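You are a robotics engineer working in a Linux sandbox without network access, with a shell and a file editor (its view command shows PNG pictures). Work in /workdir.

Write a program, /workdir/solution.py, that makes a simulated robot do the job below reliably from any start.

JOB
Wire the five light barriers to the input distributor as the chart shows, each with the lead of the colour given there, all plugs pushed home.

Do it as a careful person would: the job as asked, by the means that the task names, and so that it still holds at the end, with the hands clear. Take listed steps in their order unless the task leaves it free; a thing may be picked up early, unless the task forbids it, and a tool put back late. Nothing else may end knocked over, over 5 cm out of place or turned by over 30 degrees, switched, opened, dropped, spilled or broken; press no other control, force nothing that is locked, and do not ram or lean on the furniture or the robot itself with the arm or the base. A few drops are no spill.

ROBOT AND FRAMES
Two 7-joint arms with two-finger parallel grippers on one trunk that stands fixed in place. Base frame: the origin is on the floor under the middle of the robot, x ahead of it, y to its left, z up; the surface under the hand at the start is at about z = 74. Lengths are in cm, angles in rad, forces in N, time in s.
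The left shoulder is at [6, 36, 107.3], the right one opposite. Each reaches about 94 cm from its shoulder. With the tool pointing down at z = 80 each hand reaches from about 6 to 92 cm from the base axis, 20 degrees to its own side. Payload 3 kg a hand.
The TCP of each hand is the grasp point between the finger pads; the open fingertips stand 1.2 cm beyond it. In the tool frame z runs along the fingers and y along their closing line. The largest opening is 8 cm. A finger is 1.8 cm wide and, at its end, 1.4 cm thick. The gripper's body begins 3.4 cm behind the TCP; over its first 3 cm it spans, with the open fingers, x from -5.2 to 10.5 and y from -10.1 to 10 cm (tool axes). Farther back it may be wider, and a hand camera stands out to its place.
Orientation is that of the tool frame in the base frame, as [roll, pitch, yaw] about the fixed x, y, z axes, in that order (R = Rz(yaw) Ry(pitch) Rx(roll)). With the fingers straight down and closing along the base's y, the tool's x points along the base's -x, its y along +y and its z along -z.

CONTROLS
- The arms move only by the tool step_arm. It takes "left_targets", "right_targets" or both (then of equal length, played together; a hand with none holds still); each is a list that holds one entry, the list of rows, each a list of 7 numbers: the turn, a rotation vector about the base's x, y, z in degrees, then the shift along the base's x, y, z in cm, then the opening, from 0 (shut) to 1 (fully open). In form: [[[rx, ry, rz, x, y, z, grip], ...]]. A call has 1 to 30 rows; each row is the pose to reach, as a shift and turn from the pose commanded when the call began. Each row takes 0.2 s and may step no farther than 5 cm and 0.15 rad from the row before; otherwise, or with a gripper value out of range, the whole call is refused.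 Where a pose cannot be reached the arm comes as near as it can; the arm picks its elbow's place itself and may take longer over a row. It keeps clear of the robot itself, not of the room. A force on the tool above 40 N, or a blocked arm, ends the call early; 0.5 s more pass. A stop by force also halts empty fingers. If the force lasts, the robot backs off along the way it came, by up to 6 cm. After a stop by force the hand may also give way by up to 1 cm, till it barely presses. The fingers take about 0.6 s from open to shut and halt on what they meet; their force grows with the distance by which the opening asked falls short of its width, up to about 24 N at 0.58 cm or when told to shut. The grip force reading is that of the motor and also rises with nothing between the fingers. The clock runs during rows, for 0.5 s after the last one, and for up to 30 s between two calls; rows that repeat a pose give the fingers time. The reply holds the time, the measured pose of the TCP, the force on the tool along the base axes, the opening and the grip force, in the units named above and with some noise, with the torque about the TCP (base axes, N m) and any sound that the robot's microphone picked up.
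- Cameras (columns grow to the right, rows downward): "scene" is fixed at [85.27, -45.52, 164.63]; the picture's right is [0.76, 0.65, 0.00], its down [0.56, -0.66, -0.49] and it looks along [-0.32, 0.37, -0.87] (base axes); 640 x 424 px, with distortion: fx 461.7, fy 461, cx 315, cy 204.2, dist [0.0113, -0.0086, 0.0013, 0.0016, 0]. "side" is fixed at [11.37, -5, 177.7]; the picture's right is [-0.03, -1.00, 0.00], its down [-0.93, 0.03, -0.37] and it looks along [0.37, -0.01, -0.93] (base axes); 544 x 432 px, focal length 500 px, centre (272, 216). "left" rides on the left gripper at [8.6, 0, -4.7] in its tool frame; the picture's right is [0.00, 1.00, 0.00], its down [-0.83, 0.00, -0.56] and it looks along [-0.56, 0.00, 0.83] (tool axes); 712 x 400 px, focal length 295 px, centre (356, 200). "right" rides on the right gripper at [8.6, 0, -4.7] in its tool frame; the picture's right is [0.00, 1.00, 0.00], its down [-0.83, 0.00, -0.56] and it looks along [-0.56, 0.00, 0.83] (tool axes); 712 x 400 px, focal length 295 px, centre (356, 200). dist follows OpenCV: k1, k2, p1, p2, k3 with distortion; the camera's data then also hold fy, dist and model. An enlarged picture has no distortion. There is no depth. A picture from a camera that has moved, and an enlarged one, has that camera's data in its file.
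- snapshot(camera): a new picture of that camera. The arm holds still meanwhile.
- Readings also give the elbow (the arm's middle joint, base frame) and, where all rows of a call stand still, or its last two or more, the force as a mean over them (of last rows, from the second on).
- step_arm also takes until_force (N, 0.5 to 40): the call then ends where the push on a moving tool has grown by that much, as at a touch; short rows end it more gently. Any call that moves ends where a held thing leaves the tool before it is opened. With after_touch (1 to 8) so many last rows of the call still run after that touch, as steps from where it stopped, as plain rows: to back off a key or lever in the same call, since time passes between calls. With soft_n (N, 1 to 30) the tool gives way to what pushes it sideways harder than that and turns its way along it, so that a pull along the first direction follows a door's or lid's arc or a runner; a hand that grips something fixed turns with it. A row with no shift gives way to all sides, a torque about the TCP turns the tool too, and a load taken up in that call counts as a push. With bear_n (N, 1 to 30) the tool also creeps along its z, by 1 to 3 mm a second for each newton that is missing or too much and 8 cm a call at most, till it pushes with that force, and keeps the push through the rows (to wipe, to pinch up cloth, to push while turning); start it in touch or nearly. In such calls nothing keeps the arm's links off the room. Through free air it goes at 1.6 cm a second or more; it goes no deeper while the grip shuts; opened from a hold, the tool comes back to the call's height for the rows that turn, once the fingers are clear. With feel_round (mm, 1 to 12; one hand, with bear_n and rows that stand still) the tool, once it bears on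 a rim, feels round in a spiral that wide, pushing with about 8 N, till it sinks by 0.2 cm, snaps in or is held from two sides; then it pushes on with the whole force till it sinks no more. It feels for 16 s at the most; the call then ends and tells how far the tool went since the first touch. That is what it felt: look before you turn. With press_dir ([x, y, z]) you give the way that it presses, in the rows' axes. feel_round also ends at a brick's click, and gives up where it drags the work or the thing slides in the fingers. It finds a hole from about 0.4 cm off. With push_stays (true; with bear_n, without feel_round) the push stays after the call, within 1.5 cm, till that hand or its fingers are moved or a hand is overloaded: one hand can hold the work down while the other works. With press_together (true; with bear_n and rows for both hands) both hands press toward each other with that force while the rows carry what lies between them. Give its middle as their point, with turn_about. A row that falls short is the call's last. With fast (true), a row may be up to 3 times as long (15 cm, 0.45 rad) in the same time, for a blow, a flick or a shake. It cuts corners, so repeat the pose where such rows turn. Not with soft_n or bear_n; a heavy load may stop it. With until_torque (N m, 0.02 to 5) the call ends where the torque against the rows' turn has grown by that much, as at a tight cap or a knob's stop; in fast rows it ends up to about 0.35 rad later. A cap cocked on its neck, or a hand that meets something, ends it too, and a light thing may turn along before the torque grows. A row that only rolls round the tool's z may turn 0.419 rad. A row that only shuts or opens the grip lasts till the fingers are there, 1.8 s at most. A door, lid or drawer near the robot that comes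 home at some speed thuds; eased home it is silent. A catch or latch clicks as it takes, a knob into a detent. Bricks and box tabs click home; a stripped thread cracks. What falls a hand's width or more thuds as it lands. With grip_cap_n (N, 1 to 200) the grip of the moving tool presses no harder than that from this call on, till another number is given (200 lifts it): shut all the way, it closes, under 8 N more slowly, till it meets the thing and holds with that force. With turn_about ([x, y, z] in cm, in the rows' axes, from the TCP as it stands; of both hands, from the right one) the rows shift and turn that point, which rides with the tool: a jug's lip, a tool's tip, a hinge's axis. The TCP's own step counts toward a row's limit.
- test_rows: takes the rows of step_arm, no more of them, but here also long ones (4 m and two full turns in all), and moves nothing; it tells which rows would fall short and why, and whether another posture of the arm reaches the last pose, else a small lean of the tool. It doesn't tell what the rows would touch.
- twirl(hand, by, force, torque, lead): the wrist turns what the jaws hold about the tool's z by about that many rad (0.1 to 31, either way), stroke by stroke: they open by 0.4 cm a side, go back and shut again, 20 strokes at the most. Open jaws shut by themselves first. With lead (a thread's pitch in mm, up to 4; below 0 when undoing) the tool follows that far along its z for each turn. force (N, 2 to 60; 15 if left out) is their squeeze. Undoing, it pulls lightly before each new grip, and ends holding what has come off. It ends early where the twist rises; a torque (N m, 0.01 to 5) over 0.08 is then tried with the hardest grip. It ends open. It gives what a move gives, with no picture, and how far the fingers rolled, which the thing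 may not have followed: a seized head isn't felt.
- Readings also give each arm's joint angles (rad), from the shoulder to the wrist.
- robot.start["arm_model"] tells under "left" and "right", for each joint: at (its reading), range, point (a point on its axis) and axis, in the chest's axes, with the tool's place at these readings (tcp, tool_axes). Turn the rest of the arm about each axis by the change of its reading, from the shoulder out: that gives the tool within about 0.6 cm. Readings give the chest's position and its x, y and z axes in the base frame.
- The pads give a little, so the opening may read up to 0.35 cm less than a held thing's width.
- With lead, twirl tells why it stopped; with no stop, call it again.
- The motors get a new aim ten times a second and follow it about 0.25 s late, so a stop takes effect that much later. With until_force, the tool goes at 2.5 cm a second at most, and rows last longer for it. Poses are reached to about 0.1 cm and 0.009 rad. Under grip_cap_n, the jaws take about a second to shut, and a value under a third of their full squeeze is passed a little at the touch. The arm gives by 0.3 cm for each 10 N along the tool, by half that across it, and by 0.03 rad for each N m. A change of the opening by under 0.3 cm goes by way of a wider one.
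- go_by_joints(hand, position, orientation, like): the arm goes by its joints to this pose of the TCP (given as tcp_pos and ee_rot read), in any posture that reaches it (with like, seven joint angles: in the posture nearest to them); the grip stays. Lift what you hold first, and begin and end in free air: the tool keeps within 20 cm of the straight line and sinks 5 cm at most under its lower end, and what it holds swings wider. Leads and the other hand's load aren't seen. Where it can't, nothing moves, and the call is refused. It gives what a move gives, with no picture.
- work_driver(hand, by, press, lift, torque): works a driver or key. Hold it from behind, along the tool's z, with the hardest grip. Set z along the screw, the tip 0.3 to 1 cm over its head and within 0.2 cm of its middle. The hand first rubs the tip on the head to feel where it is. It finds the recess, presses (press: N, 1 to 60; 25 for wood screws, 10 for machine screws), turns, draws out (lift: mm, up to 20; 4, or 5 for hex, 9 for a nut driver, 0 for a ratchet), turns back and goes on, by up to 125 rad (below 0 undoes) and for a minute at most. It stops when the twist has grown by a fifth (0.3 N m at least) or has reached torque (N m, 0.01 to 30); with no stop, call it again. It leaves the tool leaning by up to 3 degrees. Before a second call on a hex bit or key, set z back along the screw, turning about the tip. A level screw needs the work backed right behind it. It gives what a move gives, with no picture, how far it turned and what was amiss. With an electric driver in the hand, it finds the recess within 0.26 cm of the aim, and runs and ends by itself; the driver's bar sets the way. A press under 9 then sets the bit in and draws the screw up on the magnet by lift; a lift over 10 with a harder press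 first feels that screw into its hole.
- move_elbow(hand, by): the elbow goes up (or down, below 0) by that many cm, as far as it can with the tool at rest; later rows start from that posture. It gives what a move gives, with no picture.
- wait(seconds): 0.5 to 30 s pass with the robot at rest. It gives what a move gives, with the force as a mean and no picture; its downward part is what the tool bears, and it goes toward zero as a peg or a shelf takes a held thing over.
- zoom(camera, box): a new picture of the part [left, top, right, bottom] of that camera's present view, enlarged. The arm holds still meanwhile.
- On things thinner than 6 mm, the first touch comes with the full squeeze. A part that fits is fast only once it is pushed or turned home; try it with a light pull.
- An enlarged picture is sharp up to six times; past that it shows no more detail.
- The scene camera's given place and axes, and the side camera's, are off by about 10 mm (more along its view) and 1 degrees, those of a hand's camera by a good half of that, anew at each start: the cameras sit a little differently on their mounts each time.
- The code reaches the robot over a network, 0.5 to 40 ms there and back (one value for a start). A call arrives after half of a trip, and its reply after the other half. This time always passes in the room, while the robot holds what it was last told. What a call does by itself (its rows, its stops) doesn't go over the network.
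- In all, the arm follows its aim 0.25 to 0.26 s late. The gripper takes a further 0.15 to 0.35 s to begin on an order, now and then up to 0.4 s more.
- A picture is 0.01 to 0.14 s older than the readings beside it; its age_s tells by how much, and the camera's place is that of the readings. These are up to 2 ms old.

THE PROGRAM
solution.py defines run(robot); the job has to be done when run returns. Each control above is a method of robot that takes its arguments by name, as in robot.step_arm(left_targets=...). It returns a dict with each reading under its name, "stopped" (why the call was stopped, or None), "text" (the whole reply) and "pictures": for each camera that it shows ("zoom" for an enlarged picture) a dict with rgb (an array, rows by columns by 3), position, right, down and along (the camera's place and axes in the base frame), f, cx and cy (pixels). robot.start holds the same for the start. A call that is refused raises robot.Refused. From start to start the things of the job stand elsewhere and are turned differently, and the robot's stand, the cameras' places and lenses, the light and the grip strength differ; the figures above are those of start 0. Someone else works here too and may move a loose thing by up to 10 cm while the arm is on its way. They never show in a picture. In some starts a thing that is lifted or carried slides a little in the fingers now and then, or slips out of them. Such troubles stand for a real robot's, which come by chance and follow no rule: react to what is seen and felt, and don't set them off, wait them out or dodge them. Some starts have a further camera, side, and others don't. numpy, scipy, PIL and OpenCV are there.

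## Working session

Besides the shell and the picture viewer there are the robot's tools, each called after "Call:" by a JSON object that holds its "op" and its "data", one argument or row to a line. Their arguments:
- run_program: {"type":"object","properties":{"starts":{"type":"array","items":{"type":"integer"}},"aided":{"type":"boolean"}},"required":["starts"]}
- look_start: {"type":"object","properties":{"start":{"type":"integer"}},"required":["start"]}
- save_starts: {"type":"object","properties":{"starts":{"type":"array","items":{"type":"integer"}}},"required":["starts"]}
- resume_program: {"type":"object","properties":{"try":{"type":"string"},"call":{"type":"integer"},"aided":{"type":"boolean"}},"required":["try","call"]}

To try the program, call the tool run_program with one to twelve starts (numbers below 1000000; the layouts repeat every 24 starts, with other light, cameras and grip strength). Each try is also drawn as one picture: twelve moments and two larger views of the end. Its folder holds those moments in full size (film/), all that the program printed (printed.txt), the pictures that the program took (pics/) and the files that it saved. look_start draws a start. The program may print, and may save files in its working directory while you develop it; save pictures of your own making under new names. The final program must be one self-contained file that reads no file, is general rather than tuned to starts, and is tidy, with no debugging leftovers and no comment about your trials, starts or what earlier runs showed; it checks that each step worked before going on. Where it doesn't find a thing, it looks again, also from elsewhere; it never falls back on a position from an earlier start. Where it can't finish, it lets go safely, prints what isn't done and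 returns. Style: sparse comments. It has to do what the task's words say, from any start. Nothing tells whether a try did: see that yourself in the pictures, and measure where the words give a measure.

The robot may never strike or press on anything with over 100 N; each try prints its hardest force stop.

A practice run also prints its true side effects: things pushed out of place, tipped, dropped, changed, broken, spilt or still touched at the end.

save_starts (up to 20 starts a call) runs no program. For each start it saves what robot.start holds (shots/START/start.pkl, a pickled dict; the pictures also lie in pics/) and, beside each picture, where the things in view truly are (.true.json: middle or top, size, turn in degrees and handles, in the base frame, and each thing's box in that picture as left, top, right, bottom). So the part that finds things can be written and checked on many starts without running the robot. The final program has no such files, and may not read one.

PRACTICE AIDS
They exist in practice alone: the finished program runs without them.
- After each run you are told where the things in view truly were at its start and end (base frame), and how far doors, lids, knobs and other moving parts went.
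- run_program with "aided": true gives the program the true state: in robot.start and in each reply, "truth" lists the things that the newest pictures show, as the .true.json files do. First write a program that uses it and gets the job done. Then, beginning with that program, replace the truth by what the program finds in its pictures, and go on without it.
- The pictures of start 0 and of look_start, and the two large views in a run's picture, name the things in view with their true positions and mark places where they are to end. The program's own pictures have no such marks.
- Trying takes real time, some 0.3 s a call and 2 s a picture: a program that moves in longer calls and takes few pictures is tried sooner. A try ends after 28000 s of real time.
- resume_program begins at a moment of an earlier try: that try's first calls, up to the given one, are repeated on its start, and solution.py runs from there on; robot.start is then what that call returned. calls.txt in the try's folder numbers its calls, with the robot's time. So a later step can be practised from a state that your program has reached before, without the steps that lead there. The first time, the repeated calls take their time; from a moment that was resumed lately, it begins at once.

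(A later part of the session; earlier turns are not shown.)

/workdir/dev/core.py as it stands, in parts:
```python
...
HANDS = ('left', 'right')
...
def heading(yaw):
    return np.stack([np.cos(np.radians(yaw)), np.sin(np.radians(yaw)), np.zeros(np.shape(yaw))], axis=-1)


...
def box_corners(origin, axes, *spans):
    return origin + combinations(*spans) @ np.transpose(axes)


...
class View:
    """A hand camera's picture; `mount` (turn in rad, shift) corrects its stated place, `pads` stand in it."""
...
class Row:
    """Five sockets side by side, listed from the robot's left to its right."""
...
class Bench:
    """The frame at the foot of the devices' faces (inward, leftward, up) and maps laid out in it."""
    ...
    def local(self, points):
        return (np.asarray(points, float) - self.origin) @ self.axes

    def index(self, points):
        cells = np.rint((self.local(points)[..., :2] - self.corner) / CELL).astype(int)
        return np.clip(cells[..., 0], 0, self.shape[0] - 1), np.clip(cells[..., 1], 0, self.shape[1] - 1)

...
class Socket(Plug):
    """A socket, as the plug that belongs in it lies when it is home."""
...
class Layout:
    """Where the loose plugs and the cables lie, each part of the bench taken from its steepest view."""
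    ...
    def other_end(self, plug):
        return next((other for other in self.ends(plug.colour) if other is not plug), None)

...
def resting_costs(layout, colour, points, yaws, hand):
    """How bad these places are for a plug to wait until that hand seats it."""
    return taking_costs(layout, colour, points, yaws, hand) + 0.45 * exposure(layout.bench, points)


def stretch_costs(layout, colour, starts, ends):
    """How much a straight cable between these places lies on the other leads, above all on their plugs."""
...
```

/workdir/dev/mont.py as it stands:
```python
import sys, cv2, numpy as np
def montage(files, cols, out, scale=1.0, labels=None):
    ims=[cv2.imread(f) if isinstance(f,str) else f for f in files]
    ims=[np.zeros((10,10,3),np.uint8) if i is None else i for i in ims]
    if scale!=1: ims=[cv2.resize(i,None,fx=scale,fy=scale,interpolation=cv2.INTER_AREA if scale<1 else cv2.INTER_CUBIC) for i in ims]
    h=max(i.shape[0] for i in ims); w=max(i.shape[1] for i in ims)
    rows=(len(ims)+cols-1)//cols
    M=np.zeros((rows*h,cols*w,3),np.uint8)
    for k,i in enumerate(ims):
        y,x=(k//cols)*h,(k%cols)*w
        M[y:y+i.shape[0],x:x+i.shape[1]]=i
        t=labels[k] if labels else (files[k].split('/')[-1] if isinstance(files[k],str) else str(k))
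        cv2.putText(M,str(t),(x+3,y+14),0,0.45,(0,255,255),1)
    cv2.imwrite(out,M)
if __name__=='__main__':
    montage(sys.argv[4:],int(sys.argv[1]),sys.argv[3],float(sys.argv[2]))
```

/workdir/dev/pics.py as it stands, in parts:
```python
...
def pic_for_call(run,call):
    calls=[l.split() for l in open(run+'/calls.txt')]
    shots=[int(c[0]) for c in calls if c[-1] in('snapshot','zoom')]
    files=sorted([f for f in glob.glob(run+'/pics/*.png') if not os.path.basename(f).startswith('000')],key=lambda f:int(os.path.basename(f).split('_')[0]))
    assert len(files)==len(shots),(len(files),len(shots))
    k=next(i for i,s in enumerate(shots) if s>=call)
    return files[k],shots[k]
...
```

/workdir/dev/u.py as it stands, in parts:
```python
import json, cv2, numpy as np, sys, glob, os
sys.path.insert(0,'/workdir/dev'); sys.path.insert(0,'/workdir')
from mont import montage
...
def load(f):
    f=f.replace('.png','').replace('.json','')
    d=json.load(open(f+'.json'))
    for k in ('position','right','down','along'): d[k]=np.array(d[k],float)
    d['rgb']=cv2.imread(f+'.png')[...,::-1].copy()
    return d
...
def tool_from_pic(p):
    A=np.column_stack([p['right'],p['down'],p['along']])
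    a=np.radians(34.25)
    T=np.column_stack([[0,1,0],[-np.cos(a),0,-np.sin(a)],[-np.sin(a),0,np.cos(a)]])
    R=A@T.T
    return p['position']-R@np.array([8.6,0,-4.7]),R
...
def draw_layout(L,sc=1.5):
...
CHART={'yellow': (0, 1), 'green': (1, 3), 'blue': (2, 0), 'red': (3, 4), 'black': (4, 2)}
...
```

```bash
cd /workdir; grep -c leant runs/017_*/printed.txt; for s in 31 24 32; do echo == $s; grep -v "close\|push" runs/017_start$s/printed.txt | cut -c1-260 | sed 's/|0\.[0-9]*//g' | head -62; done
```

```text
runs/017_start24/printed.txt:0
runs/017_start29/printed.txt:0
runs/017_start31/printed.txt:0
runs/017_start32/printed.txt:0
== 31
SURVEY #33 t=25 bla(-19,19,78) bla(-20,-34,-89) blu(-11,-20,-67) blu(-25,32,102) gre(-17,-31,-108) gre(-5,21,70) red(-2,14,76) red(-7,-39,-93) yel(-19,-20,-89) yel(-17,33,88) 
STEP 2.6 black/left/lay  (-19.0 19.3 0.8) s3.7 k0 p0 r0 d0.96 c1.4 to (-21.0 27.8 1.8) 91
SURVEY #63 t=74 bla(-21,28,90) blu(-11,-20,-67) blu(-25,32,98) gre(-17,-31,-108) gre(-5,21,70) red(-7,-39,-93) red(-2,14,76) yel(-19,-20,-90) yel(-17,33,89) MISSING ['black']
STEP 3.5 blue/right/lay  (-11.4 -19.8 0.8) s3.7 k0 p0 r0 d0.96 c1.4 to (-23.0 -32.3 1.8) -88
SURVEY #90 t=121 bla(-20,-25,-91) bla(-21,28,89) blu(-22,21,93) blu(-23,-33,-89) gre(-17,-30,-110) gre(-5,21,72) red(-7,-39,-94) red(-2,14,77) yel(-19,-20,-90) yel(-17,33,89) 
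STEP 4.4 green/right/spread  (-17.2 -30.4 0.8) s3.5 k0 p0 r0 d0.96 c1.8 tow (-18.5 -13.8 28.0)>(-27.0 -36.0 28.0) rest (-12.8 1.1 0.8)
   second (-12.7 4.4 0.8) yaw 64 s3.5 k0 p0 r0 d0.68 c0.1
SURVEY #139 t=206 bla(-21,28,90) bla(-20,-25,-91) blu(-23,-33,-89) blu(-22,21,93) gre(-14,-27,-91) gre(-13,27,88) red(-7,-39,-93) red(-2,14,76) yel(-19,-20,-91) yel(-17,33,89) 
STEP 2.9 yellow/right/lay  (-18.5 -20.3 0.8) s3.7 k0 p0 r0 d0.96 c1.4 to (-18.0 -29.3 1.8) -91
   #157 r ['until_force'] [57.0, -29.04, 76.15] [0.4, -0.3, 1.2] 1.3 in row 10 (right hand): the force on the tool changed by as much as []
   lower #158 left 0.34
SURVEY #163 t=248 bla(-21,-25,-87) bla(-22,28,88) blu(-22,21,94) blu(-23,-33,-89) gre(-14,-27,-92) gre(-13,27,88) red(-2,14,77) red(-7,-39,-93) yel(-18,-29,-92) yel(-17,24,88) 
STEP 1.6 yellow/left/lay  (-17.1 24.0 0.8) s3.7 k0 p0 r0 d0.68 c0.0 to (-17.0 30.8 1.5) 89
SURVEY #184 t=287 bla(-21,-25,-86) bla(-21,28,88) blu(-22,21,93) blu(-23,-33,-89) gre(-14,-27,-91) gre(-13,27,89) red(-2,14,78) red(-7,-39,-94) yel(-18,-22,-93) yel(-17,31,90) 
STEP 4.3 red/right/spread  (-6.9 -39.0 0.8) s3.5 k0 p0 r0 d0.68 c0.1 tow (-16.8 -14.4 36.0)>(-27.0 -34.0 36.0) rest (-11.3 -3.8 0.8)
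   second (-12.4 -1.8 0.8) yaw 57 s3.5 k0 p0 r0 d0.96 c1.5
   #222 r ['until_force'] [50.03, -20.18, 75.63] [-0.2, 0.4, 0.8] 1.38 in row 11 (right hand): the force on the tool changed by as much as []
   lower #223 left 0.14
SURVEY #236 t=371 bla(-21,28,88) bla(-21,-25,-86) blu(-23,-33,-93) blu(-22,21,93) gre(-14,-27,-92) gre(-13,27,88) red(-25,-21,-90) red(-25,33,91) yel(-18,-22,-93) yel(-17,31,89) 
STEP 3.2 green/left/lay  (-13.0 26.7 0.8) s3.7 k0 p0 r0 d0.68 c0.0 to (-14.0 26.3 1.5) 90
SURVEY #264 t=423 bla(-22,28,88) bla(-21,-25,-87) blu(-22,21,93) blu(-23,-33,-93) gre(-14,-27,-90) gre(-14,26,90) red(-25,-21,-90) red(-25,33,91) yel(-18,-22,-93) yel(-17,31,90) 
STEP 1.6 yellow/right/lay  (-17.9 -22.3 0.8) s3.7 k-10 p0 r0 d0.96 c2.2 to (-18.0 -30.8 1.8) -91
SURVEY #293 t=477 bla(-21,28,88) bla(-20,-25,-86) blu(-22,21,93) blu(-23,-33,-93) gre(-14,-27,-90) gre(-14,26,91) red(-25,-21,-89) red(-25,33,92) yel(-18,-31,-92) yel(-17,22,87) 
STEP 2.7 yellow/left/lay  (-17.4 22.4 0.8) s4.1 k0 p0 r0 d0.68 c0.3 to (-17.0 31.9 1.5) 89
   lower #311 left -0.19
SURVEY #323 t=540 bla(-21,28,88) bla(-20,-25,-87) blu(-23,-33,-93) blu(-22,21,93) gre(-14,-27,-90) gre(-14,26,91) red(-25,-21,-88) red(-25,33,91) yel(-18,-21,-93) yel(-17,32,90) 
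STEP 1.9 yellow/right/lay  (-17.9 -21.0 0.8) s3.7 k0 p0 r0 d0.96 c1.4 to (-18.0 -30.8 1.8) -91
SURVEY #353 t=600 bla(-21,28,88) bla(-20,-25,-86) blu(-23,-33,-93) blu(-22,21,93) gre(-14,-27,-89) gre(-14,26,90) red(-25,-21,-89) red(-25,33,91) yel(-18,-31,-91) yel(-17,22,87) 
STEP 5.7 black/left/lay  (-21.2 28.0 0.8) s3.7 k0 p0 r0 d0.68 c0.0 to (-20.0 27.8 1.5) 89
SURVEY #386 t=664 bla(-20,-24,-90) bla(-20,28,98) blu(-23,-33,-93) blu(-22,21,94) gre(-14,-27,-89) gre(-14,26,91) red(-25,-21,-89) red(-25,33,91) yel(-18,-31,-91) yel(-17,22,87) 
STEP 5.0 blue/left/lay  (-22.5 20.6 0.8) s3.7 k0 p0 r0 d0.96 c1.5 to (-23.0 38.3 1.8) 90
SURVEY #419 t=724 bla(-20,29,98) bla(-20,-24,-88) blu(-22,-15,-99) blu(-23,39,88) gre(-14,-27,-89) gre(-14,26,91) red(-25,-21,-89) red(-25,33,89) yel(-18,-31,-91) yel(-17,22,88) 
STEP 1.6 red/right/lay  (-25.0 -20.6 0.8) s3.7 k0 p0 r0 d0.96 c1.3 to (-24.0 -32.3 1.8) -89
   #436 r ['until_force'] [51.02, -31.94, 75.67] [0.2, -0.4, -0.2] 1.37 in row 11 (right hand): the force on the tool changed by as much as []
SURVEY #443 t=765 bla(-20,29,98) bla(-20,-24,-88) blu(-22,-15,-99) blu(-23,39,89) gre(-14,-27,-90) gre(-14,26,91) red(-24,-33,-89) red(-25,21,89) yel(-17,22,88) yel(-18,-31,-91) 
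STEP 4.2 blue/right/lay  (-22.2 -14.7 0.8) s3.7 k10 p0 r0 d0.96 c2.0 to (-23.0 -18.8 1.8) -90
SURVEY #466 t=804 bla(-20,29,86) bla(-20,-24,-87) blu(-23,-19,-92) blu(-23,34,91) gre(-14,-27,-90) gre(-14,26,90) red(-24,-33,-88) red(-25,21,89) yel(-18,-31,-91) yel(-17,22,87) 
STEP 1.7 red/left/lay  (-25.1 20.9 0.8) s3.7 k0 p0 r0 d0.96 c1.4 to (-26.0 26.3 1.8) 92
SURVEY #495 t=855 bla(-20,29,86) bla(-20,-24,-87) blu(-23,-19,-93) blu(-23,34,90) gre(-14,-27,-90) gre(-14,26,90) red(-24,-27,-90) red(-26,27,92) yel(-18,-31,-91) yel(-17,22,88) 
STEP 3.0 green/right/lay  (-14.1 -27.0 0.8) s3.7 k0 p0 r0 d0.96 c1.3 to (-16.0 -26.3 1.8) -92
SURVEY #523 t=905 bla(-20,29,85) bla(-20,-24,-87) blu(-23,-19,-93) blu(-23,34,90) gre(-16,-27,-93) gre(-14,27,87) red(-24,-27,-89) red(-26,27,93) yel(-18,-31,-88) yel(-17,22,88) 
STEP 1.0 red/right/lay  (-24.2 -26.8 0.8) s3.7 k0 p0 r0 d0.96 c1.4 to (-25.0 -35.3 1.8) -89
SURVEY #549 t=951 bla(-20,29,86) bla(-20,-24,-87) blu(-23,-19,-92) blu(-23,34,89) gre(-16,-27,-92) gre(-14,27,87) red(-25,-36,-89) red(-26,18,89) yel(-18,-31,-88) yel(-17,22,88) 
STEP 3.2 green/right/lay  (-16.0 -26.6 0.8) s3.7 k0 p0 r0 d0.96 c1.4 to (-12.0 -26.3 1.8) -88
SURVEY #572 t=989 bla(-20,29,85) bla(-20,-24,-87) blu(-23,-19,-91) blu(-23,34,89) gre(-12,-27,-88) gre(-14,27,90) red(-25,-36,-88) red(-26,18,89) yel(-18,-31,-90) yel(-17,22,88) 
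STEP 1.6 red/left/lay  (-25.9 17.9 0.8) s3.7 k0 p0 r0 d0.96 c1.5 to (-25.0 23.3 1.8) 90
SURVEY #600 t=1037 bla(-20,29,85) bla(-20,-24,-87) blu(-23,-19,-91) blu(-23,34,90) gre(-12,-27,-88) gre(-14,27,89) red(-25,-30,-90) red(-25,24,89) yel(-18,-31,-90) yel(-17,22,89) 
STEP 2.1 red/right/lay  (-25.2 -29.9 0.8) s3.7 k0 p0 r0 d0.96 c1.4 to (-25.0 -36.8 1.8) -90
SURVEY #628 t=1087 bla(-20,29,85) bla(-20,-24,-87) blu(-23,-19,-91) blu(-23,34,90) gre(-12,-27,-88) gre(-14,27,90) red(-25,-37,-89) red(-25,16,87) yel(-18,-31,-90) yel(-17,22,87) 
STEP 2.5 green/right/lay  (-12.0 -26.6 0.8) s4.1 k0 p0 r0 d0.68 c0.3 to (-15.0 -25.9 1.5) -91
SURVEY #654 t=1131 bla(-20,29,85) bla(-20,-24,-87) blu(-23,-19,-91) blu(-23,34,90) gre(-15,-27,-92) gre(-14,27,89) red(-25,-37,-89) red(-25,16,87) yel(-18,-31,-90) yel(-17,22,88) 
STEP 2.9 yellow/left/lay  (-17.2 22.5 0.8) s3.7 k0 p0 r0 d0.68 c0.0 to (-16.0 32.3 1.5) 88
SURVEY #684 t=1182 bla(-20,29,85) bla(-20,-23,158) blu(-23,-19,-91) blu(-23,34,89) gre(-15,-27,-90) gre(-14,27,88) red(-25,-37,-89) red(-25,16,88) yel(-18,-21,-94) yel(-16,32,89) 
STEP 7.3 yellow/left/spread  (-16.2 32.5 0.8) s3.5 k0 p0 r0 d0.68 c0.1 tow (-20.5 21.9 20.0)>(-21.0 30.0 20.0) rest (-18.4 -14.9 0.8)
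   second (-18.1 -16.9 0.8) yaw -85 s3.5 k0 p0 r0 d0.96 c1.4
SURVEY #724 t=1249 bla(-21,-24,-87) bla(-20,29,81) blu(-23,-19,-90) blu(-23,34,89) gre(-13,-27,-93) gre(-13,27,88) red(-25,-37,-89) red(-25,16,87) yel(-11,-31,-82) yel(-18,22,98) 
STEP 2.4 yellow/right/lay  (-10.9 -30.9 0.8) s3.0 k10 p0 r0 d0.68 c0.9 to (-17.0 -31.5 1.5) -89
SURVEY #749 t=1287 bla(-21,-24,-86) bla(-20,29,81) blu(-23,-19,-91) blu(-23,34,89) gre(-14,-27,-89) gre(-13,27,88) red(-25,-37,-89) red(-25,16,87) yel(-17,-31,-89) yel(-18,22,104) 
Stopped: .
Not done: yellow lead to B1, yellow lead to X2, green lead to B2, green lead to X4, blue lead to B3, blue lead to X1, red lead to B4, red lead to X5, black lead to B5, black lead to X3.
== 24
SURVEY #32 t=24 bla(-11,-30,-81) bla(-20,23,99) blu(-25,-37,-90) blu(-25,17,90) gre(-6,17,89) gre(-2,-36,-88) red(-2,-17,-93) red(-2,36,89) yel(-17,-24,-87) yel(-16,29,93) 
STEP 1.0 blue/left/lay  (-25.4 16.5 0.8) s3.7 k-10 p0 r0 d0.96 c2.1 to (-23.0 27.8 1.8) 88
SURVEY #55 t=64 bla(-11,-30,-81) bla(-20,23,99) blu(-25,-25,-92) blu(-23,28,89) gre(-6,17,90) gre(-2,-36,-89) red(-2,-17,-94) red(-2,36,90) yel(-17,-24,-87) yel(-16,29,93) 
STEP 2.9 blue/right/lay  (-24.8 -25.2 0.8) s3.7 k0 p0 r0 d0.96 c1.4 to (-21.0 -26.3 1.8) -88
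SURVEY #76 t=102 bla(-11,-30,-81) bla(-20,22,98) blu(-21,-26,-88) blu(-23,27,89) gre(-2,-36,-90) gre(-6,17,89) red(-2,-17,-94) red(-2,36,90) yel(-17,-24,-87) yel(-16,29,93) 
STEP 3.8 green/right/spread  (-1.6 -36.2 0.8) s3.5 k0 p0 r0 d0.68 c0.1 tow (-20.4 -17.9 28.0)>(-27.0 -34.0 28.0) rest (-11.9 2.8 0.8)
   second (-11.9 4.5 0.8) yaw 59 s3.5 k0 p0 r0 d0.96 c1.5
SURVEY #125 t=182 bla(-11,-30,-80) bla(-20,23,99) blu(-21,-26,-90) blu(-23,27,90) gre(-24,-21,-88) gre(-25,33,92) red(-3,-17,-93) red(-2,36,90) yel(-17,-24,-87) yel(-16,29,94) 
STEP 4.2 red/left/spread  (-2.3 36.2 0.8) s3.5 k0 p12 r0 d0.68 c0.6 tow (-16.8 11.5 36.0)>(-27.0 32.0 36.0) rest (-11.8 1.5 0.8)
   #137 l ['until_force'] [62.76, 31.7, 75.39] [0.2, -0.5, 1.3] 2.42 in row 11 (left hand): the force on the tool changed by as much as  []
   second (-13.0 -0.6 0.8) yaw -56 s3.5 k0 p0 r0 d0.96 c1.5
SURVEY #174 t=268 bla(-11,-30,-81) bla(-20,23,99) blu(-21,-26,-90) blu(-23,27,89) gre(-24,-21,-89) gre(-25,33,92) red(-7,-31,-83) red(-12,22,96) yel(-17,-24,-88) yel(-16,29,92) 
STEP 2.1 yellow/right/lay  (-16.6 -24.1 0.8) s3.7 k0 p0 r0 d0.96 c1.4 to (-16.0 -27.8 1.8) -90
SURVEY #201 t=323 bla(-11,-30,-81) bla(-19,22,99) blu(-21,-26,-90) blu(-23,27,90) gre(-24,-21,-89) gre(-25,33,91) red(-7,-31,-83) red(-12,22,96) yel(-16,-28,-90) yel(-15,25,88) 
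STEP 2.5 red/right/lay  (-6.9 -31.0 0.8) s3.7 k0 p0 r0 d0.96 c1.3 to (-7.0 -35.3 1.8) -85
SURVEY #229 t=380 bla(-11,-30,-80) bla(-19,22,99) blu(-23,27,90) blu(-21,-26,-90) gre(-24,-21,-88) gre(-25,33,92) red(-7,-35,-85) red(-12,18,93) yel(-16,-28,-90) yel(-16,25,89) 
STEP 2.4 red/left/lay  (-11.8 17.7 0.8) s3.7 k-10 p0 r0 d0.96 c1.8 to (-12.0 21.8 1.8) 95
SURVEY #254 t=422 bla(-11,-30,-80) bla(-20,23,99) blu(-21,-26,-89) blu(-23,27,89) gre(-24,-21,-88) gre(-25,33,92) red(-7,-31,-87) red(-12,22,96) yel(-16,-28,-90) yel(-16,25,89) 
STEP 6.8 yellow/left/lay  (-15.5 25.4 0.8) s1.9 k0 p0 r0 d0.68 c1.3 to (-16.0 28.1 1.5) 90
SURVEY #275 t=462 bla(-11,-30,-81) bla(-20,23,98) blu(-21,-26,-90) blu(-23,27,89) gre(-24,-21,-88) gre(-25,33,91) red(-7,-31,-87) red(-12,22,96) yel(-16,27,90) yel(-16,-27,-88) 
STEP 5.7 black/right/lay  (-11.1 -30.2 0.8) s3.4 k0 p0 r0 d0.68 c0.2 to (-12.0 -31.1 1.5) -82
SURVEY #306 t=531 bla(-12,-31,-82) bla(-19,22,100) blu(-21,-26,-90) blu(-23,27,89) gre(-24,-21,-89) gre(-25,33,91) red(-7,-31,-87) red(-12,22,96) yel(-16,-27,-89) yel(-16,27,90) 
STEP 5.5 black/left/lay  (-19.2 21.8 0.8) s3.4 k-10 p0 r0 d0.68 c1.0 to (-19.0 22.1 1.5) 97
   #323 l ['until_force'] [46.05, 17.42, 75.6] [0.5, -1.1, 0.4] 1.35 in row 11 (left hand): the force on the tool changed by as much as  []
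SURVEY #329 t=570 bla(-12,-30,-80) bla(-19,22,97) blu(-21,-26,-90) blu(-23,27,89) gre(-24,-21,-89) gre(-25,33,90) red(-7,-31,-87) red(-12,22,96) yel(-16,-27,-90) yel(-16,27,89) 
STEP 3.1 green/left/lay  (-24.8 32.8 0.8) s3.7 k0 p0 r0 d0.96 c1.3 to (-25.0 36.8 1.8) 91
SURVEY #362 t=641 bla(-12,-30,-80) bla(-19,22,97) blu(-21,-26,-90) blu(-23,27,88) gre(-24,-16,-90) gre(-25,37,92) red(-7,-31,-87) red(-12,22,96) yel(-16,-27,-89) yel(-16,27,90) 
STEP 1.9 green/right/lay  (-23.9 -16.3 0.8) s3.7 k0 p0 r0 d0.96 c1.5 to (-24.0 -33.8 1.8) -89
SURVEY #388 t=690 bla(-12,-30,-80) bla(-19,22,97) blu(-21,-26,-90) blu(-23,27,89) gre(-24,-34,-89) gre(-25,19,89) red(-7,-31,-87) red(-12,22,96) yel(-16,27,90) yel(-16,-27,-90) 
STEP 1.4 green/left/lay  (-24.8 19.4 0.8) s3.7 k-10 p0 r0 d0.96 c1.8 to (-25.0 32.3 1.8) 91
SURVEY #415 t=748 bla(-12,-30,-80) bla(-19,22,97) blu(-21,-26,-90) blu(-23,27,84) gre(-24,-21,-90) gre(-25,32,91) red(-7,-31,-87) red(-12,22,96) yel(-16,-27,-89) yel(-16,27,90) 
STEP 12.8 red/left/seat B4 (-12.1 22.0 0.8) s4.1 k0 p0 r0 d0.68 c0.7
SURVEY #438 t=799 bla(-12,-30,-80) bla(-19,22,97) blu(-21,-26,-90) blu(-23,27,85) gre(-24,-21,-90) gre(-25,32,92) red(-7,-32,-97) yel(-15,-27,-89) yel(-16,27,90) 
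STEP 13.3 blue/right/seat X1 (-20.9 -26.4 0.8) s3.7 k0 p0 r0 d0.96 c1.4
SURVEY #463 t=861 bla(-12,-30,-80) bla(-19,22,97) blu(-23,29,95) gre(-24,-21,-90) gre(-25,32,91) red(-7,-32,-96) yel(-15,-27,-89) yel(-16,27,89) 
STEP 12.5 blue/left/seat B3 (-22.9 28.6 0.8) s3.7 k0 p0 r0 d0.96 c1.6
SURVEY #489 t=920 bla(-12,-30,-79) bla(-19,22,97) gre(-24,-21,-90) gre(-25,32,90) red(-7,-32,-96) yel(-15,-27,-90) yel(-16,27,89) 
STEP 13.6 red/right/seat X5 (-7.1 -31.8 0.8) s3.7 k0 p0 r0 d0.96 c1.4
SURVEY #519 t=982 bla(-12,-30,-80) bla(-19,22,97) gre(-24,-21,-90) gre(-25,33,90) yel(-16,-27,-89) yel(-16,27,89) 
STEP 13.8 green/left/seat B2 (-24.7 32.5 0.8) s3.7 k0 p0 r0 d0.96 c1.4
SURVEY #546 t=1036 bla(-12,-30,-80) bla(-19,22,97) gre(-24,-22,-86) yel(-16,-27,-89) yel(-16,27,89) 
STEP 10.8 green/right/seat X4 (-24.3 -22.4 0.8) s3.7 k0 p0 r0 d0.96 c1.4
SURVEY #569 t=1082 bla(-12,-30,-79) bla(-19,22,97) yel(-16,-27,-90) yel(-16,27,89) 
STEP 14.1 yellow/right/seat X2 (-15.6 -26.8 0.8) s3.7 k0 p0 r0 d0.96 c1.4
SURVEY #591 t=1132 bla(-12,-30,-80) bla(-19,22,97) yel(-16,25,105) 
STEP 15.0 black/left/seat B5 (-19.1 22.3 0.8) s4.1 k-20 p0 r0 d0.68 c1.1
SURVEY #615 t=1186 bla(-13,-28,-84) yel(-16,26,109) 
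STEP 13.6 black/right/seat X3 (-12.9 -28.3 0.8) s3.7 k0 p0 r0 d0.68 c0.0
SURVEY #644 t=1244 yel(-16,26,101) 
STEP 11.8 yellow/left/seat B1 (-16.2 25.6 0.8) s3.0 k-10 p0 r0 d0.68 c0.9
GAPS #670 B1 0.09 B2 0.01 B3 0.03 B4 -0.01 B5 0.01 X2 0.05 X4 0.05 X1 -0.01 X5 0.01 X3 -0.01 | least q 0.48
All ten plugs are home.
== 32
SURVEY #39 t=36 bla(-12,25,92) bla(-9,-28,-87) blu(-19,-18,-88) blu(-21,36,91) gre(-4,-31,-86) red(-6,35,95) red(-2,-18,-88) yel(-18,33,93) yel(-15,-20,-88) MISSING ['green']
STEP 1.0 yellow/right/lay  (-14.9 -20.2 0.8) s3.7 k0 p0 r0 d0.96 c1.4 to (-14.0 -26.3 1.8) -87
   lower #50 left -0.13
SURVEY #68 t=87 bla(-9,-28,-87) bla(-12,25,93) blu(-19,-18,-88) blu(-21,35,92) gre(-4,-31,-86) red(-6,35,96) red(-2,-18,-87) yel(-14,-26,-87) yel(-17,27,91) MISSING ['green']
STEP 2.1 blue/right/lay  (-19.1 -17.8 0.8) s3.7 k0 p0 r0 d0.96 c1.3 to (-21.0 -20.3 1.8) -90
   lower #84 left -0.12
SURVEY #95 t=138 bla(-9,-28,-87) bla(-12,25,92) blu(-21,-20,-90) blu(-21,33,89) gre(-4,-31,-85) red(-6,35,95) red(-2,-18,-87) yel(-14,-27,-87) yel(-17,27,91) MISSING ['green']
STEP 3.0 black/right/lay  (-9.1 -28.1 0.8) s3.7 k-10 p0 r0 d0.68 c0.4 to (-19.0 -27.8 1.5) -98
SURVEY #126 t=196 bla(-19,-28,-98) bla(-12,24,92) blu(-21,-20,-90) blu(-21,33,90) gre(-4,-31,-85) red(-2,-18,-87) red(-6,35,95) yel(-14,-27,-87) yel(-17,27,92) MISSING ['green']
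STEP 3.0 black/left/lay  (-11.5 24.5 0.8) s3.7 k0 p0 r0 d0.68 c0.0 to (-12.0 27.8 1.5) 83
SURVEY #157 t=258 bla(-18,-25,-99) bla(-12,28,83) blu(-21,-21,-89) blu(-21,33,90) gre(-4,-31,-86) red(-2,-18,-87) red(-6,35,95) yel(-14,-27,-88) yel(-17,27,91) MISSING ['green']
STEP 3.8 red/left/spread  (-6.3 34.8 0.8) s3.5 k0 p0 r0 d0.68 c0.1 tow (-16.4 10.5 36.0)>(-27.0 32.0 36.0) rest (-12.0 1.4 0.8)
Trying again: the other red plug did not come free.
GAPS #195  | least q -
SURVEY #205 t=348 bla(-18,-25,-98) bla(-12,28,82) blu(-21,-20,-89) blu(-21,33,90) gre(-4,-31,-87) red(-9,37,89) red(-7,1,-48) yel(-17,27,92) yel(-14,-26,-86) MISSING ['green']
STEP 1.0 red/right/lay  (-6.5 0.9 0.8) s3.7 k32 p0 r0 d0.96 c2.7 to (-12.0 -21.8 1.8) -93
SURVEY #236 t=409 bla(-18,-25,-99) bla(-12,28,83) blu(-21,-21,-89) blu(-21,33,90) gre(-4,-31,-86) red(-13,-22,-93) red(-10,31,89) yel(-14,-26,-81) yel(-17,27,92) MISSING ['green']
STEP 4.0 green/right/spread  (-3.6 -30.7 0.8) s3.5 k0 p0 r0 d0.68 c0.1 tow (-13.4 -2.9 36.0)>(-27.0 -36.0 36.0) rest (-14.0 -4.5 0.8)
   second (-11.9 -2.1 0.8) yaw 54 s3.5 k0 p0 r0 d0.96 c1.5
   lower #276 left -0.12
SURVEY #283 t=496 bla(-18,-25,-97) bla(-12,28,83) blu(-21,-21,-89) blu(-21,33,90) gre(-24,21,91) gre(-24,-33,-90) red(-12,-22,-93) red(-10,31,89) yel(-14,-26,-80) yel(-17,27,92) 
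STEP 2.2 red/left/lay  (-10.1 30.9 0.8) s3.4 k-32 p0 r0 d0.68 c1.5 to (-6.0 31.1 1.5) 83
GAPS #301  | least q -
SURVEY #304 t=536 bla(-18,-25,-96) bla(-13,28,65) blu(-21,33,90) blu(-21,-21,-89) gre(-24,21,90) gre(-24,-33,-90) red(-12,-22,-95) red(-10,32,68) yel(-17,27,92) yel(-14,-26,-81) 
STEP 4.7 yellow/right/lay  (-14.1 -26.4 0.8) s3.4 k0 p0 r0 d0.96 c1.6 to (-16.0 -29.6 1.8) -89
SURVEY #336 t=606 bla(-13,28,66) bla(-18,-25,-96) blu(-21,-21,-89) blu(-21,33,89) gre(-24,21,91) gre(-24,-33,-90) red(-13,-22,-94) red(-10,32,69) yel(-16,-29,-90) yel(-17,24,89) 
STEP 13.1 blue/right/seat X1 (-20.8 -20.5 0.8) s4.1 k0 p0 r0 d0.68 c0.7
SURVEY #361 t=658 bla(-13,28,66) bla(-18,-25,-97) blu(-21,33,97) gre(-24,21,90) gre(-24,-33,-90) red(-13,-22,-94) red(-10,32,68) yel(-17,24,90) yel(-16,-29,-90) 
STEP 12.3 blue/left/seat B3 (-21.4 32.9 0.8) s3.7 k0 p0 r0 d0.68 c0.0
SURVEY #387 t=714 bla(-18,-25,-96) bla(-13,28,67) gre(-24,21,90) gre(-24,-33,-90) red(-13,-22,-95) red(-10,32,68) yel(-17,24,90) yel(-16,-29,-90) 
STEP 13.9 black/right/seat X3 (-18.1 -24.7 0.8) s3.7 k0 p0 r0 d0.96 c1.4
SURVEY #411 t=766 bla(-13,27,86) gre(-24,21,90) gre(-24,-33,-90) red(-13,-22,-94) red(-10,32,69) yel(-17,24,90) yel(-16,-29,-87) 
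STEP 12.4 black/left/seat B5 (-13.1 27.1 0.8) s3.7 k0 p0 r0 d0.96 c1.4
SURVEY #435 t=822 gre(-24,-33,-90) gre(-24,21,90) red(-14,-21,-94) red(-12,32,90) yel(-17,24,90) yel(-16,-29,-87) 
STEP 14.2 green/right/seat X4 (-23.6 -32.7 0.8) s3.7 k0 p0 r0 d0.96 c1.4
SURVEY #466 t=881 gre(-24,20,85) red(-14,-21,-95) red(-12,32,89) yel(-17,24,90) yel(-16,-29,-86) 
STEP 10.8 green/left/seat B2 (-24.2 19.9 0.8) s3.7 k0 p0 r0 d0.96 c1.3
SURVEY #492 t=930 red(-14,-22,-95) red(-12,32,91) yel(-17,24,89) yel(-16,-29,-86) 
STEP 14.2 red/left/seat B4 (-11.8 31.9 0.8) s3.7 k0 p0 r0 d0.68 c0.0
SURVEY #520 t=990 red(-15,-20,-105) yel(-16,-29,-87) yel(-17,24,89) 
STEP 8.0 red/right/lay  (-14.9 -19.9 0.8) s1.1 k180 p0 r0 d0.96 c3.7 to (-11.8 -30.4 1.8) 95
SURVEY #543 t=1031 red(-12,-28,-84) yel(-17,24,90) yel(-16,-30,-90) 
STEP 15.5 yellow/right/seat X2 (-16.1 -29.6 0.8) s3.7 k0 p0 r0 d0.96 c1.4
SURVEY #568 t=1082 red(-12,-28,-84) yel(-17,22,91) 
STEP 12.5 yellow/left/seat B1 (-17.4 21.8 0.8) s4.1 k0 p0 r0 d0.68 c0.3
SURVEY #592 t=1135 red(-12,-28,-82) 
STEP 12.2 red/right/seat X5 (-12.1 -27.5 0.8) s3.7 k0 p0 r0 d0.68 c0.0
   lower #602 left -0.15
GAPS #617 B1 0.13 B2 -0.01 B3 0.01 B4 0.03 B5 0.01 X2 0.07 X4 -0.01 X1 -0.01 X5 -0.01 X3 0.01 | least q 0.55
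All ten plugs are home.
```

```bash
cd /workdir; cat dev/pics.py; cat > dev/t12.py <<'E'
import sys; sys.path.insert(0,'/workdir/dev')
from u import *
from core import *
from pics import pic_for_call
def replay(run,calls,state=None):
    sts=sorted(glob.glob(f'/workdir/runs/{run}/state*.pkl'),key=lambda f:int(f.split('state')[-1][:-4]))
    st=pickle.load(open([f for f in sts if int(f.split('state')[-1][:-4])<=calls[0]][-1],'rb'))
    b=Bench({h:Row(*v) for h,v in st['rows'].items()})
    socks={c:{h:Socket(l+str(k+1),c,b.rows[h].sockets[k],b.rows[h].inward) for h,k,l in zip(HANDS,ks,'BX')} for c,ks in CHART.items()}
    seated=[s for d in socks.values() for s in d.values() if s.name in st['seated']]
    views=[]
    for n in calls:
        f=pic_for_call(run,n); p=load(f); h='left' if 'left' in f.split('/')[-1] else 'right'
        place,R=tool_from_pic(p); inner=4-0.15
        pads=[box_corners(place,R,(-1.2,1.2),(s*inner,s*(inner+2)),(-2,1.45)) for s in (-1,1)]
        views.append(View(p,st['mounts'][h],pads))
    return Layout(b,views,seated),socks,views
E

```

```text
import sys; sys.path.insert(0,'/workdir/dev')
from u import *
# usage: pics.py run cols scale n1 n2 ...   (n = picture index among the calls.txt snapshots with call number >= n)
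def pic_for_call(run,call):
    calls=[l.split() for l in open(run+'/calls.txt')]
    shots=[int(c[0]) for c in calls if c[-1] in('snapshot','zoom')]
    files=sorted([f for f in glob.glob(run+'/pics/*.png') if not os.path.basename(f).startswith('000')],key=lambda f:int(os.path.basename(f).split('_')[0]))
    assert len(files)==len(shots),(len(files),len(shots))
    k=next(i for i,s in enumerate(shots) if s>=call)
    return files[k],shots[k]
if __name__=='__main__':
    run='/workdir/runs/'+sys.argv[1]; cols=int(sys.argv[2]); sc=float(sys.argv[3]); ims=[]
    for n in sys.argv[4:]:
        f,c=pic_for_call(run,int(n)); im=cv2.resize(cv2.imread(f)[::-1,::-1],None,fx=sc,fy=sc,interpolation=cv2.INTER_AREA if sc<1 else cv2.INTER_CUBIC)
        cv2.putText(im,'#%d %s'%(c,os.path.basename(f)[:-4].split('_')[1]),(5,22),0,0.7,(255,0,255),2); ims.append(im)
    while len(ims)%cols: ims.append(ims[0]*0)
    cv2.imwrite('/workdir/view/m.png',np.vstack([np.hstack(ims[i:i+cols]) for i in range(0,len(ims),cols)]))
```

```bash
cd /workdir; sed -i "s#f=pic_for_call(run,n); p=load(f)#f=pic_for_call('/workdir/runs/'+run,n)[0]; p=load(f)#" dev/t12.py; grep -n "SURVEY #236" -A4 runs/017_start31/printed.txt | cut -c1-100; grep -n "SURVEY #293" -A4 runs/017_start31/printed.txt | cut -c1-100; python3 - <<'E'
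import sys; sys.path.insert(0,'dev')
from t12 import *
ims=[]
for calls in ([235,236],[235,236,239],[292,293],[292,293,296]):
    L,socks,V=replay('017_start31',calls)
    for p in sorted(L.loose,key=lambda p:(p.colour,-p.middle[1])):
        h='left' if p.middle[1]>0 else 'right'; P=p.middle[None]; y=np.array([p.yaw])
        lw=P+np.array([-1.5,0,1.7,3.5])[:,None]*heading(y)
        print(p.colour[:3],L.bench.local(p.middle)[:2].round(1),'%.1f'%resting_costs(L,p.colour,P,y,h)[0],L.room[p.colour][L.bench.index(lw)].round(1),'%.1f'%stretch_costs(L,p.colour,L.other_end(p).middle[None],P)[0],end=' | ' if h=='left' else '\n')
    print()
    ims.append(cv2.resize(draw_layout(L),None,fx=1.5,fy=1.5))
montage(ims,2,'view/m.png')
E
```

```text
27:SURVEY #236 t=371 bla(-21,28,88|0.70) bla(-21,-25,-86|0.58) blu(-23,-33,-93|0.84) blu(-22,21,93|0
28-   close #240 (-22.5 20.6 0.8) from (-22.5 20.5 21.0)
29-   close #243 (-13.0 26.7 0.8) from (-13.0 26.5 21.2)
30-STEP 3.2 green/left/lay  (-13.0 26.7 0.8) s3.7 k0 p0 r0 d0.68 c0.0 to (-14.0 26.3 1.5) 90
31-SURVEY #264 t=423 bla(-22,28,88|0.71) bla(-21,-25,-87|0.60) blu(-22,21,93|0.85) blu(-23,-33,-93|0
35:SURVEY #293 t=477 bla(-21,28,88|0.68) bla(-20,-25,-86|0.68) blu(-22,21,93|0.84) blu(-23,-33,-93|0
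36-   close #296 (-21.2 28.0 0.8) from (-21.2 28.0 21.0)
37-   close #299 (-25.0 32.8 0.8) from (-24.9 32.7 21.1)
38-   close #302 (-14.1 26.5 0.8) from (-14.1 26.4 21.2)
39-   close #305 (-17.4 22.4 0.8) from (-17.4 22.3 21.1)
bla [-21.5  27.9] 0.0 [3.1 3.4 3.4 3.7] 3.4 | bla [-20.8 -25.5] 1.2 [1.8 1.8 1.8 2. ] 3.4
blu [-22.5  20.6] 3.1 [0.8 0.8 1.  0.8] 1.0 | blu [-22.9 -32.7] 0.0 [ 8.6 10.  11.8 13.6] 1.0
gre [-13.1  26.7] 0.1 [4.  4.  4.  4.5] 0.0 | gre [-14.1 -26.7] 0.0 [6.6 7.9 8.2 8.4] 0.0
red [-25.   32.8] 0.5 [ 6.8  8.2  9.7 11.3] 0.3 | red [-25.1 -20.6] 1.1 [2.  2.2 2.  2. ] 0.3
yel [-17.2  31.1] 0.0 [6.1 7.2 8.1 8.9] 0.0 | yel [-17.9 -22.4] 0.9 [3.  2.8 3.  4. ] 0.0

bla [-21.4  28. ] 0.0 [3.3 3.4 3.4 3.7] 3.2 | bla [-20.8 -25.5] 1.2 [1.8 1.8 1.8 2. ] 3.2
blu [-22.4  20.6] 3.0 [0.8 0.8 1.2 0.8] 1.0 | blu [-22.9 -32.7] 0.0 [ 8.6 10.  11.8 13.6] 1.0
gre [-13.   26.7] 3.1 [0.6 0.8 1.  2.2] 0.0 | gre [-14.1 -26.7] 0.0 [6.6 7.9 8.2 8.4] 0.0
red [-25.   32.8] 0.5 [6.8 7.4 8.1 9.2] 0.3 | red [-25.1 -20.6] 1.1 [2.  2.2 2.  2. ] 0.3
yel [-17.2  31.1] 2.5 [0.6 1.  2.5 4.3] 0.0 | yel [-17.9 -22.4] 0.9 [3.  2.8 3.  4. ] 0.0

bla [-21.2  28. ] 0.0 [3.6 3.6 3.6 4. ] 2.2 | bla [-20.5 -25.4] 0.5 [2.1 2.2 2.  2.2] 2.2
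blu [-22.5  20.6] 3.1 [0.8 0.8 1.3 1. ] 0.9 | blu [-22.9 -32.7] 0.0 [4.9 5.9 7.3 8.9] 0.9
gre [-14.1  26.4] 0.0 [6.2 7.1 7.4 8.2] 0.0 | gre [-14.2 -27.1] 0.0 [3.6 3.6 3.6 4.3] 0.0
red [-25.   32.8] 0.5 [ 6.9  8.3  9.8 11.6] 0.3 | red [-25.1 -20.7] 1.1 [2.2 2.2 2.  2. ] 0.3
yel [-17.4  22.4] 0.5 [3.4 3.3 3.2 3.7] 0.5 | yel [-18.2 -31.1] 1.1 [1.1 2.6 4.2 6. ] 0.5

bla [-21.2  28. ] 0.0 [3.6 3.6 3.8 4.1] 2.1 | bla [-20.5 -25.4] 0.5 [2.1 2.2 2.  2.2] 2.1
blu [-22.5  20.6] 3.0 [0.8 0.8 1.1 1.2] 0.9 | blu [-22.9 -32.7] 0.0 [4.9 5.9 7.3 8.9] 0.9
gre [-14.1  26.5] 2.8 [1.4 0.9 1.1 2.7] 0.0 | gre [-14.2 -27.1] 0.0 [3.6 3.6 3.6 4.3] 0.0
red [-25.   32.8] 3.5 [0.6 0.8 1.3 3. ] 0.4 | red [-25.1 -20.7] 1.1 [2.2 2.2 2.  2. ] 0.4
yel [-17.4  22.4] 0.5 [3.4 3.4 3.3 2.2] 0.5 | yel [-18.2 -31.1] 1.1 [1.1 2.6 4.2 6. ] 0.5
```

View /workdir/view/m.png

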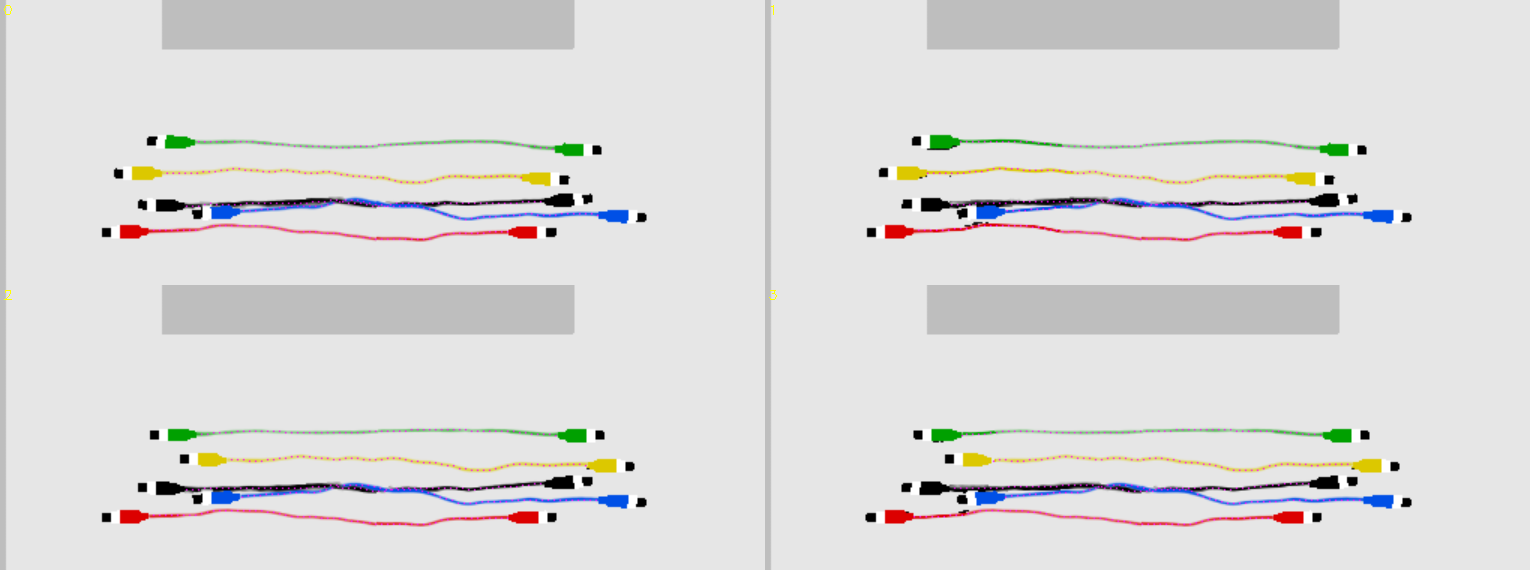

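```bash
cd /workdir; grep -A7 "SURVEY #283" runs/017_start32/printed.txt | cut -c1-160;  grep -A6 "SURVEY #157" runs/017_start32/printed.txt | cut -c1-160; python3 dev/pics.py 017_start32 2 1 286 289 302 174
```

```text
SURVEY #283 t=496 bla(-18,-25,-97|0.67) bla(-12,28,83|0.61) blu(-21,-21,-89|0.85) blu(-21,33,90|0.84) gre(-24,21,91|0.81) gre(-24,-33,-90|0.80) red(-12,-22,-93|
   close #287 (-10.0 30.9 0.8) from (-9.8 30.7 19.1)
STEP 2.2 red/left/lay  (-10.1 30.9 0.8) s3.4 k-32 p0 r0 d0.68 c1.5 to (-6.0 31.1 1.5) 83
Trying again: the fingers did not close on the lead.
GAPS #301  | least q -
SURVEY #304 t=536 bla(-18,-25,-96|0.67) bla(-13,28,65|0.60) blu(-21,33,90|0.85) blu(-21,-21,-89|0.83) gre(-24,21,90|0.82) gre(-24,-33,-90|0.80) red(-12,-22,-95|
   close #307 (-9.6 31.5 0.8) from (-9.3 31.5 18.9)
   close #310 (-20.8 -20.6 0.8) from (-20.9 -20.0 21.0)
SURVEY #157 t=258 bla(-18,-25,-99|0.71) bla(-12,28,83|0.65) blu(-21,-21,-89|0.87) blu(-21,33,90|0.84) gre(-4,-31,-86|0.80) red(-2,-18,-87|0.83) red(-6,35,95|0.8
   close #161 (-6.3 34.7 0.8) from (-6.0 34.6 19.0)
STEP 3.8 red/left/spread  (-6.3 34.8 0.8) s3.5 k0 p0 r0 d0.68 c0.1 tow (-16.4 10.5 36.0)>(-27.0 32.0 36.0) rest (-12.0 1.4 0.8)
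   close #179 (-12.0 1.4 0.8) from (-12.2 2.1 21.2)
Trying again: the other red plug did not come free.
GAPS #195  | least q -
SURVEY #205 t=348 bla(-18,-25,-98|0.70) bla(-12,28,82|0.55) blu(-21,-20,-89|0.86) blu(-21,33,90|0.85) gre(-4,-31,-87|0.80) red(-9,37,89|0.84) red(-7,1,-48|0.79)
```

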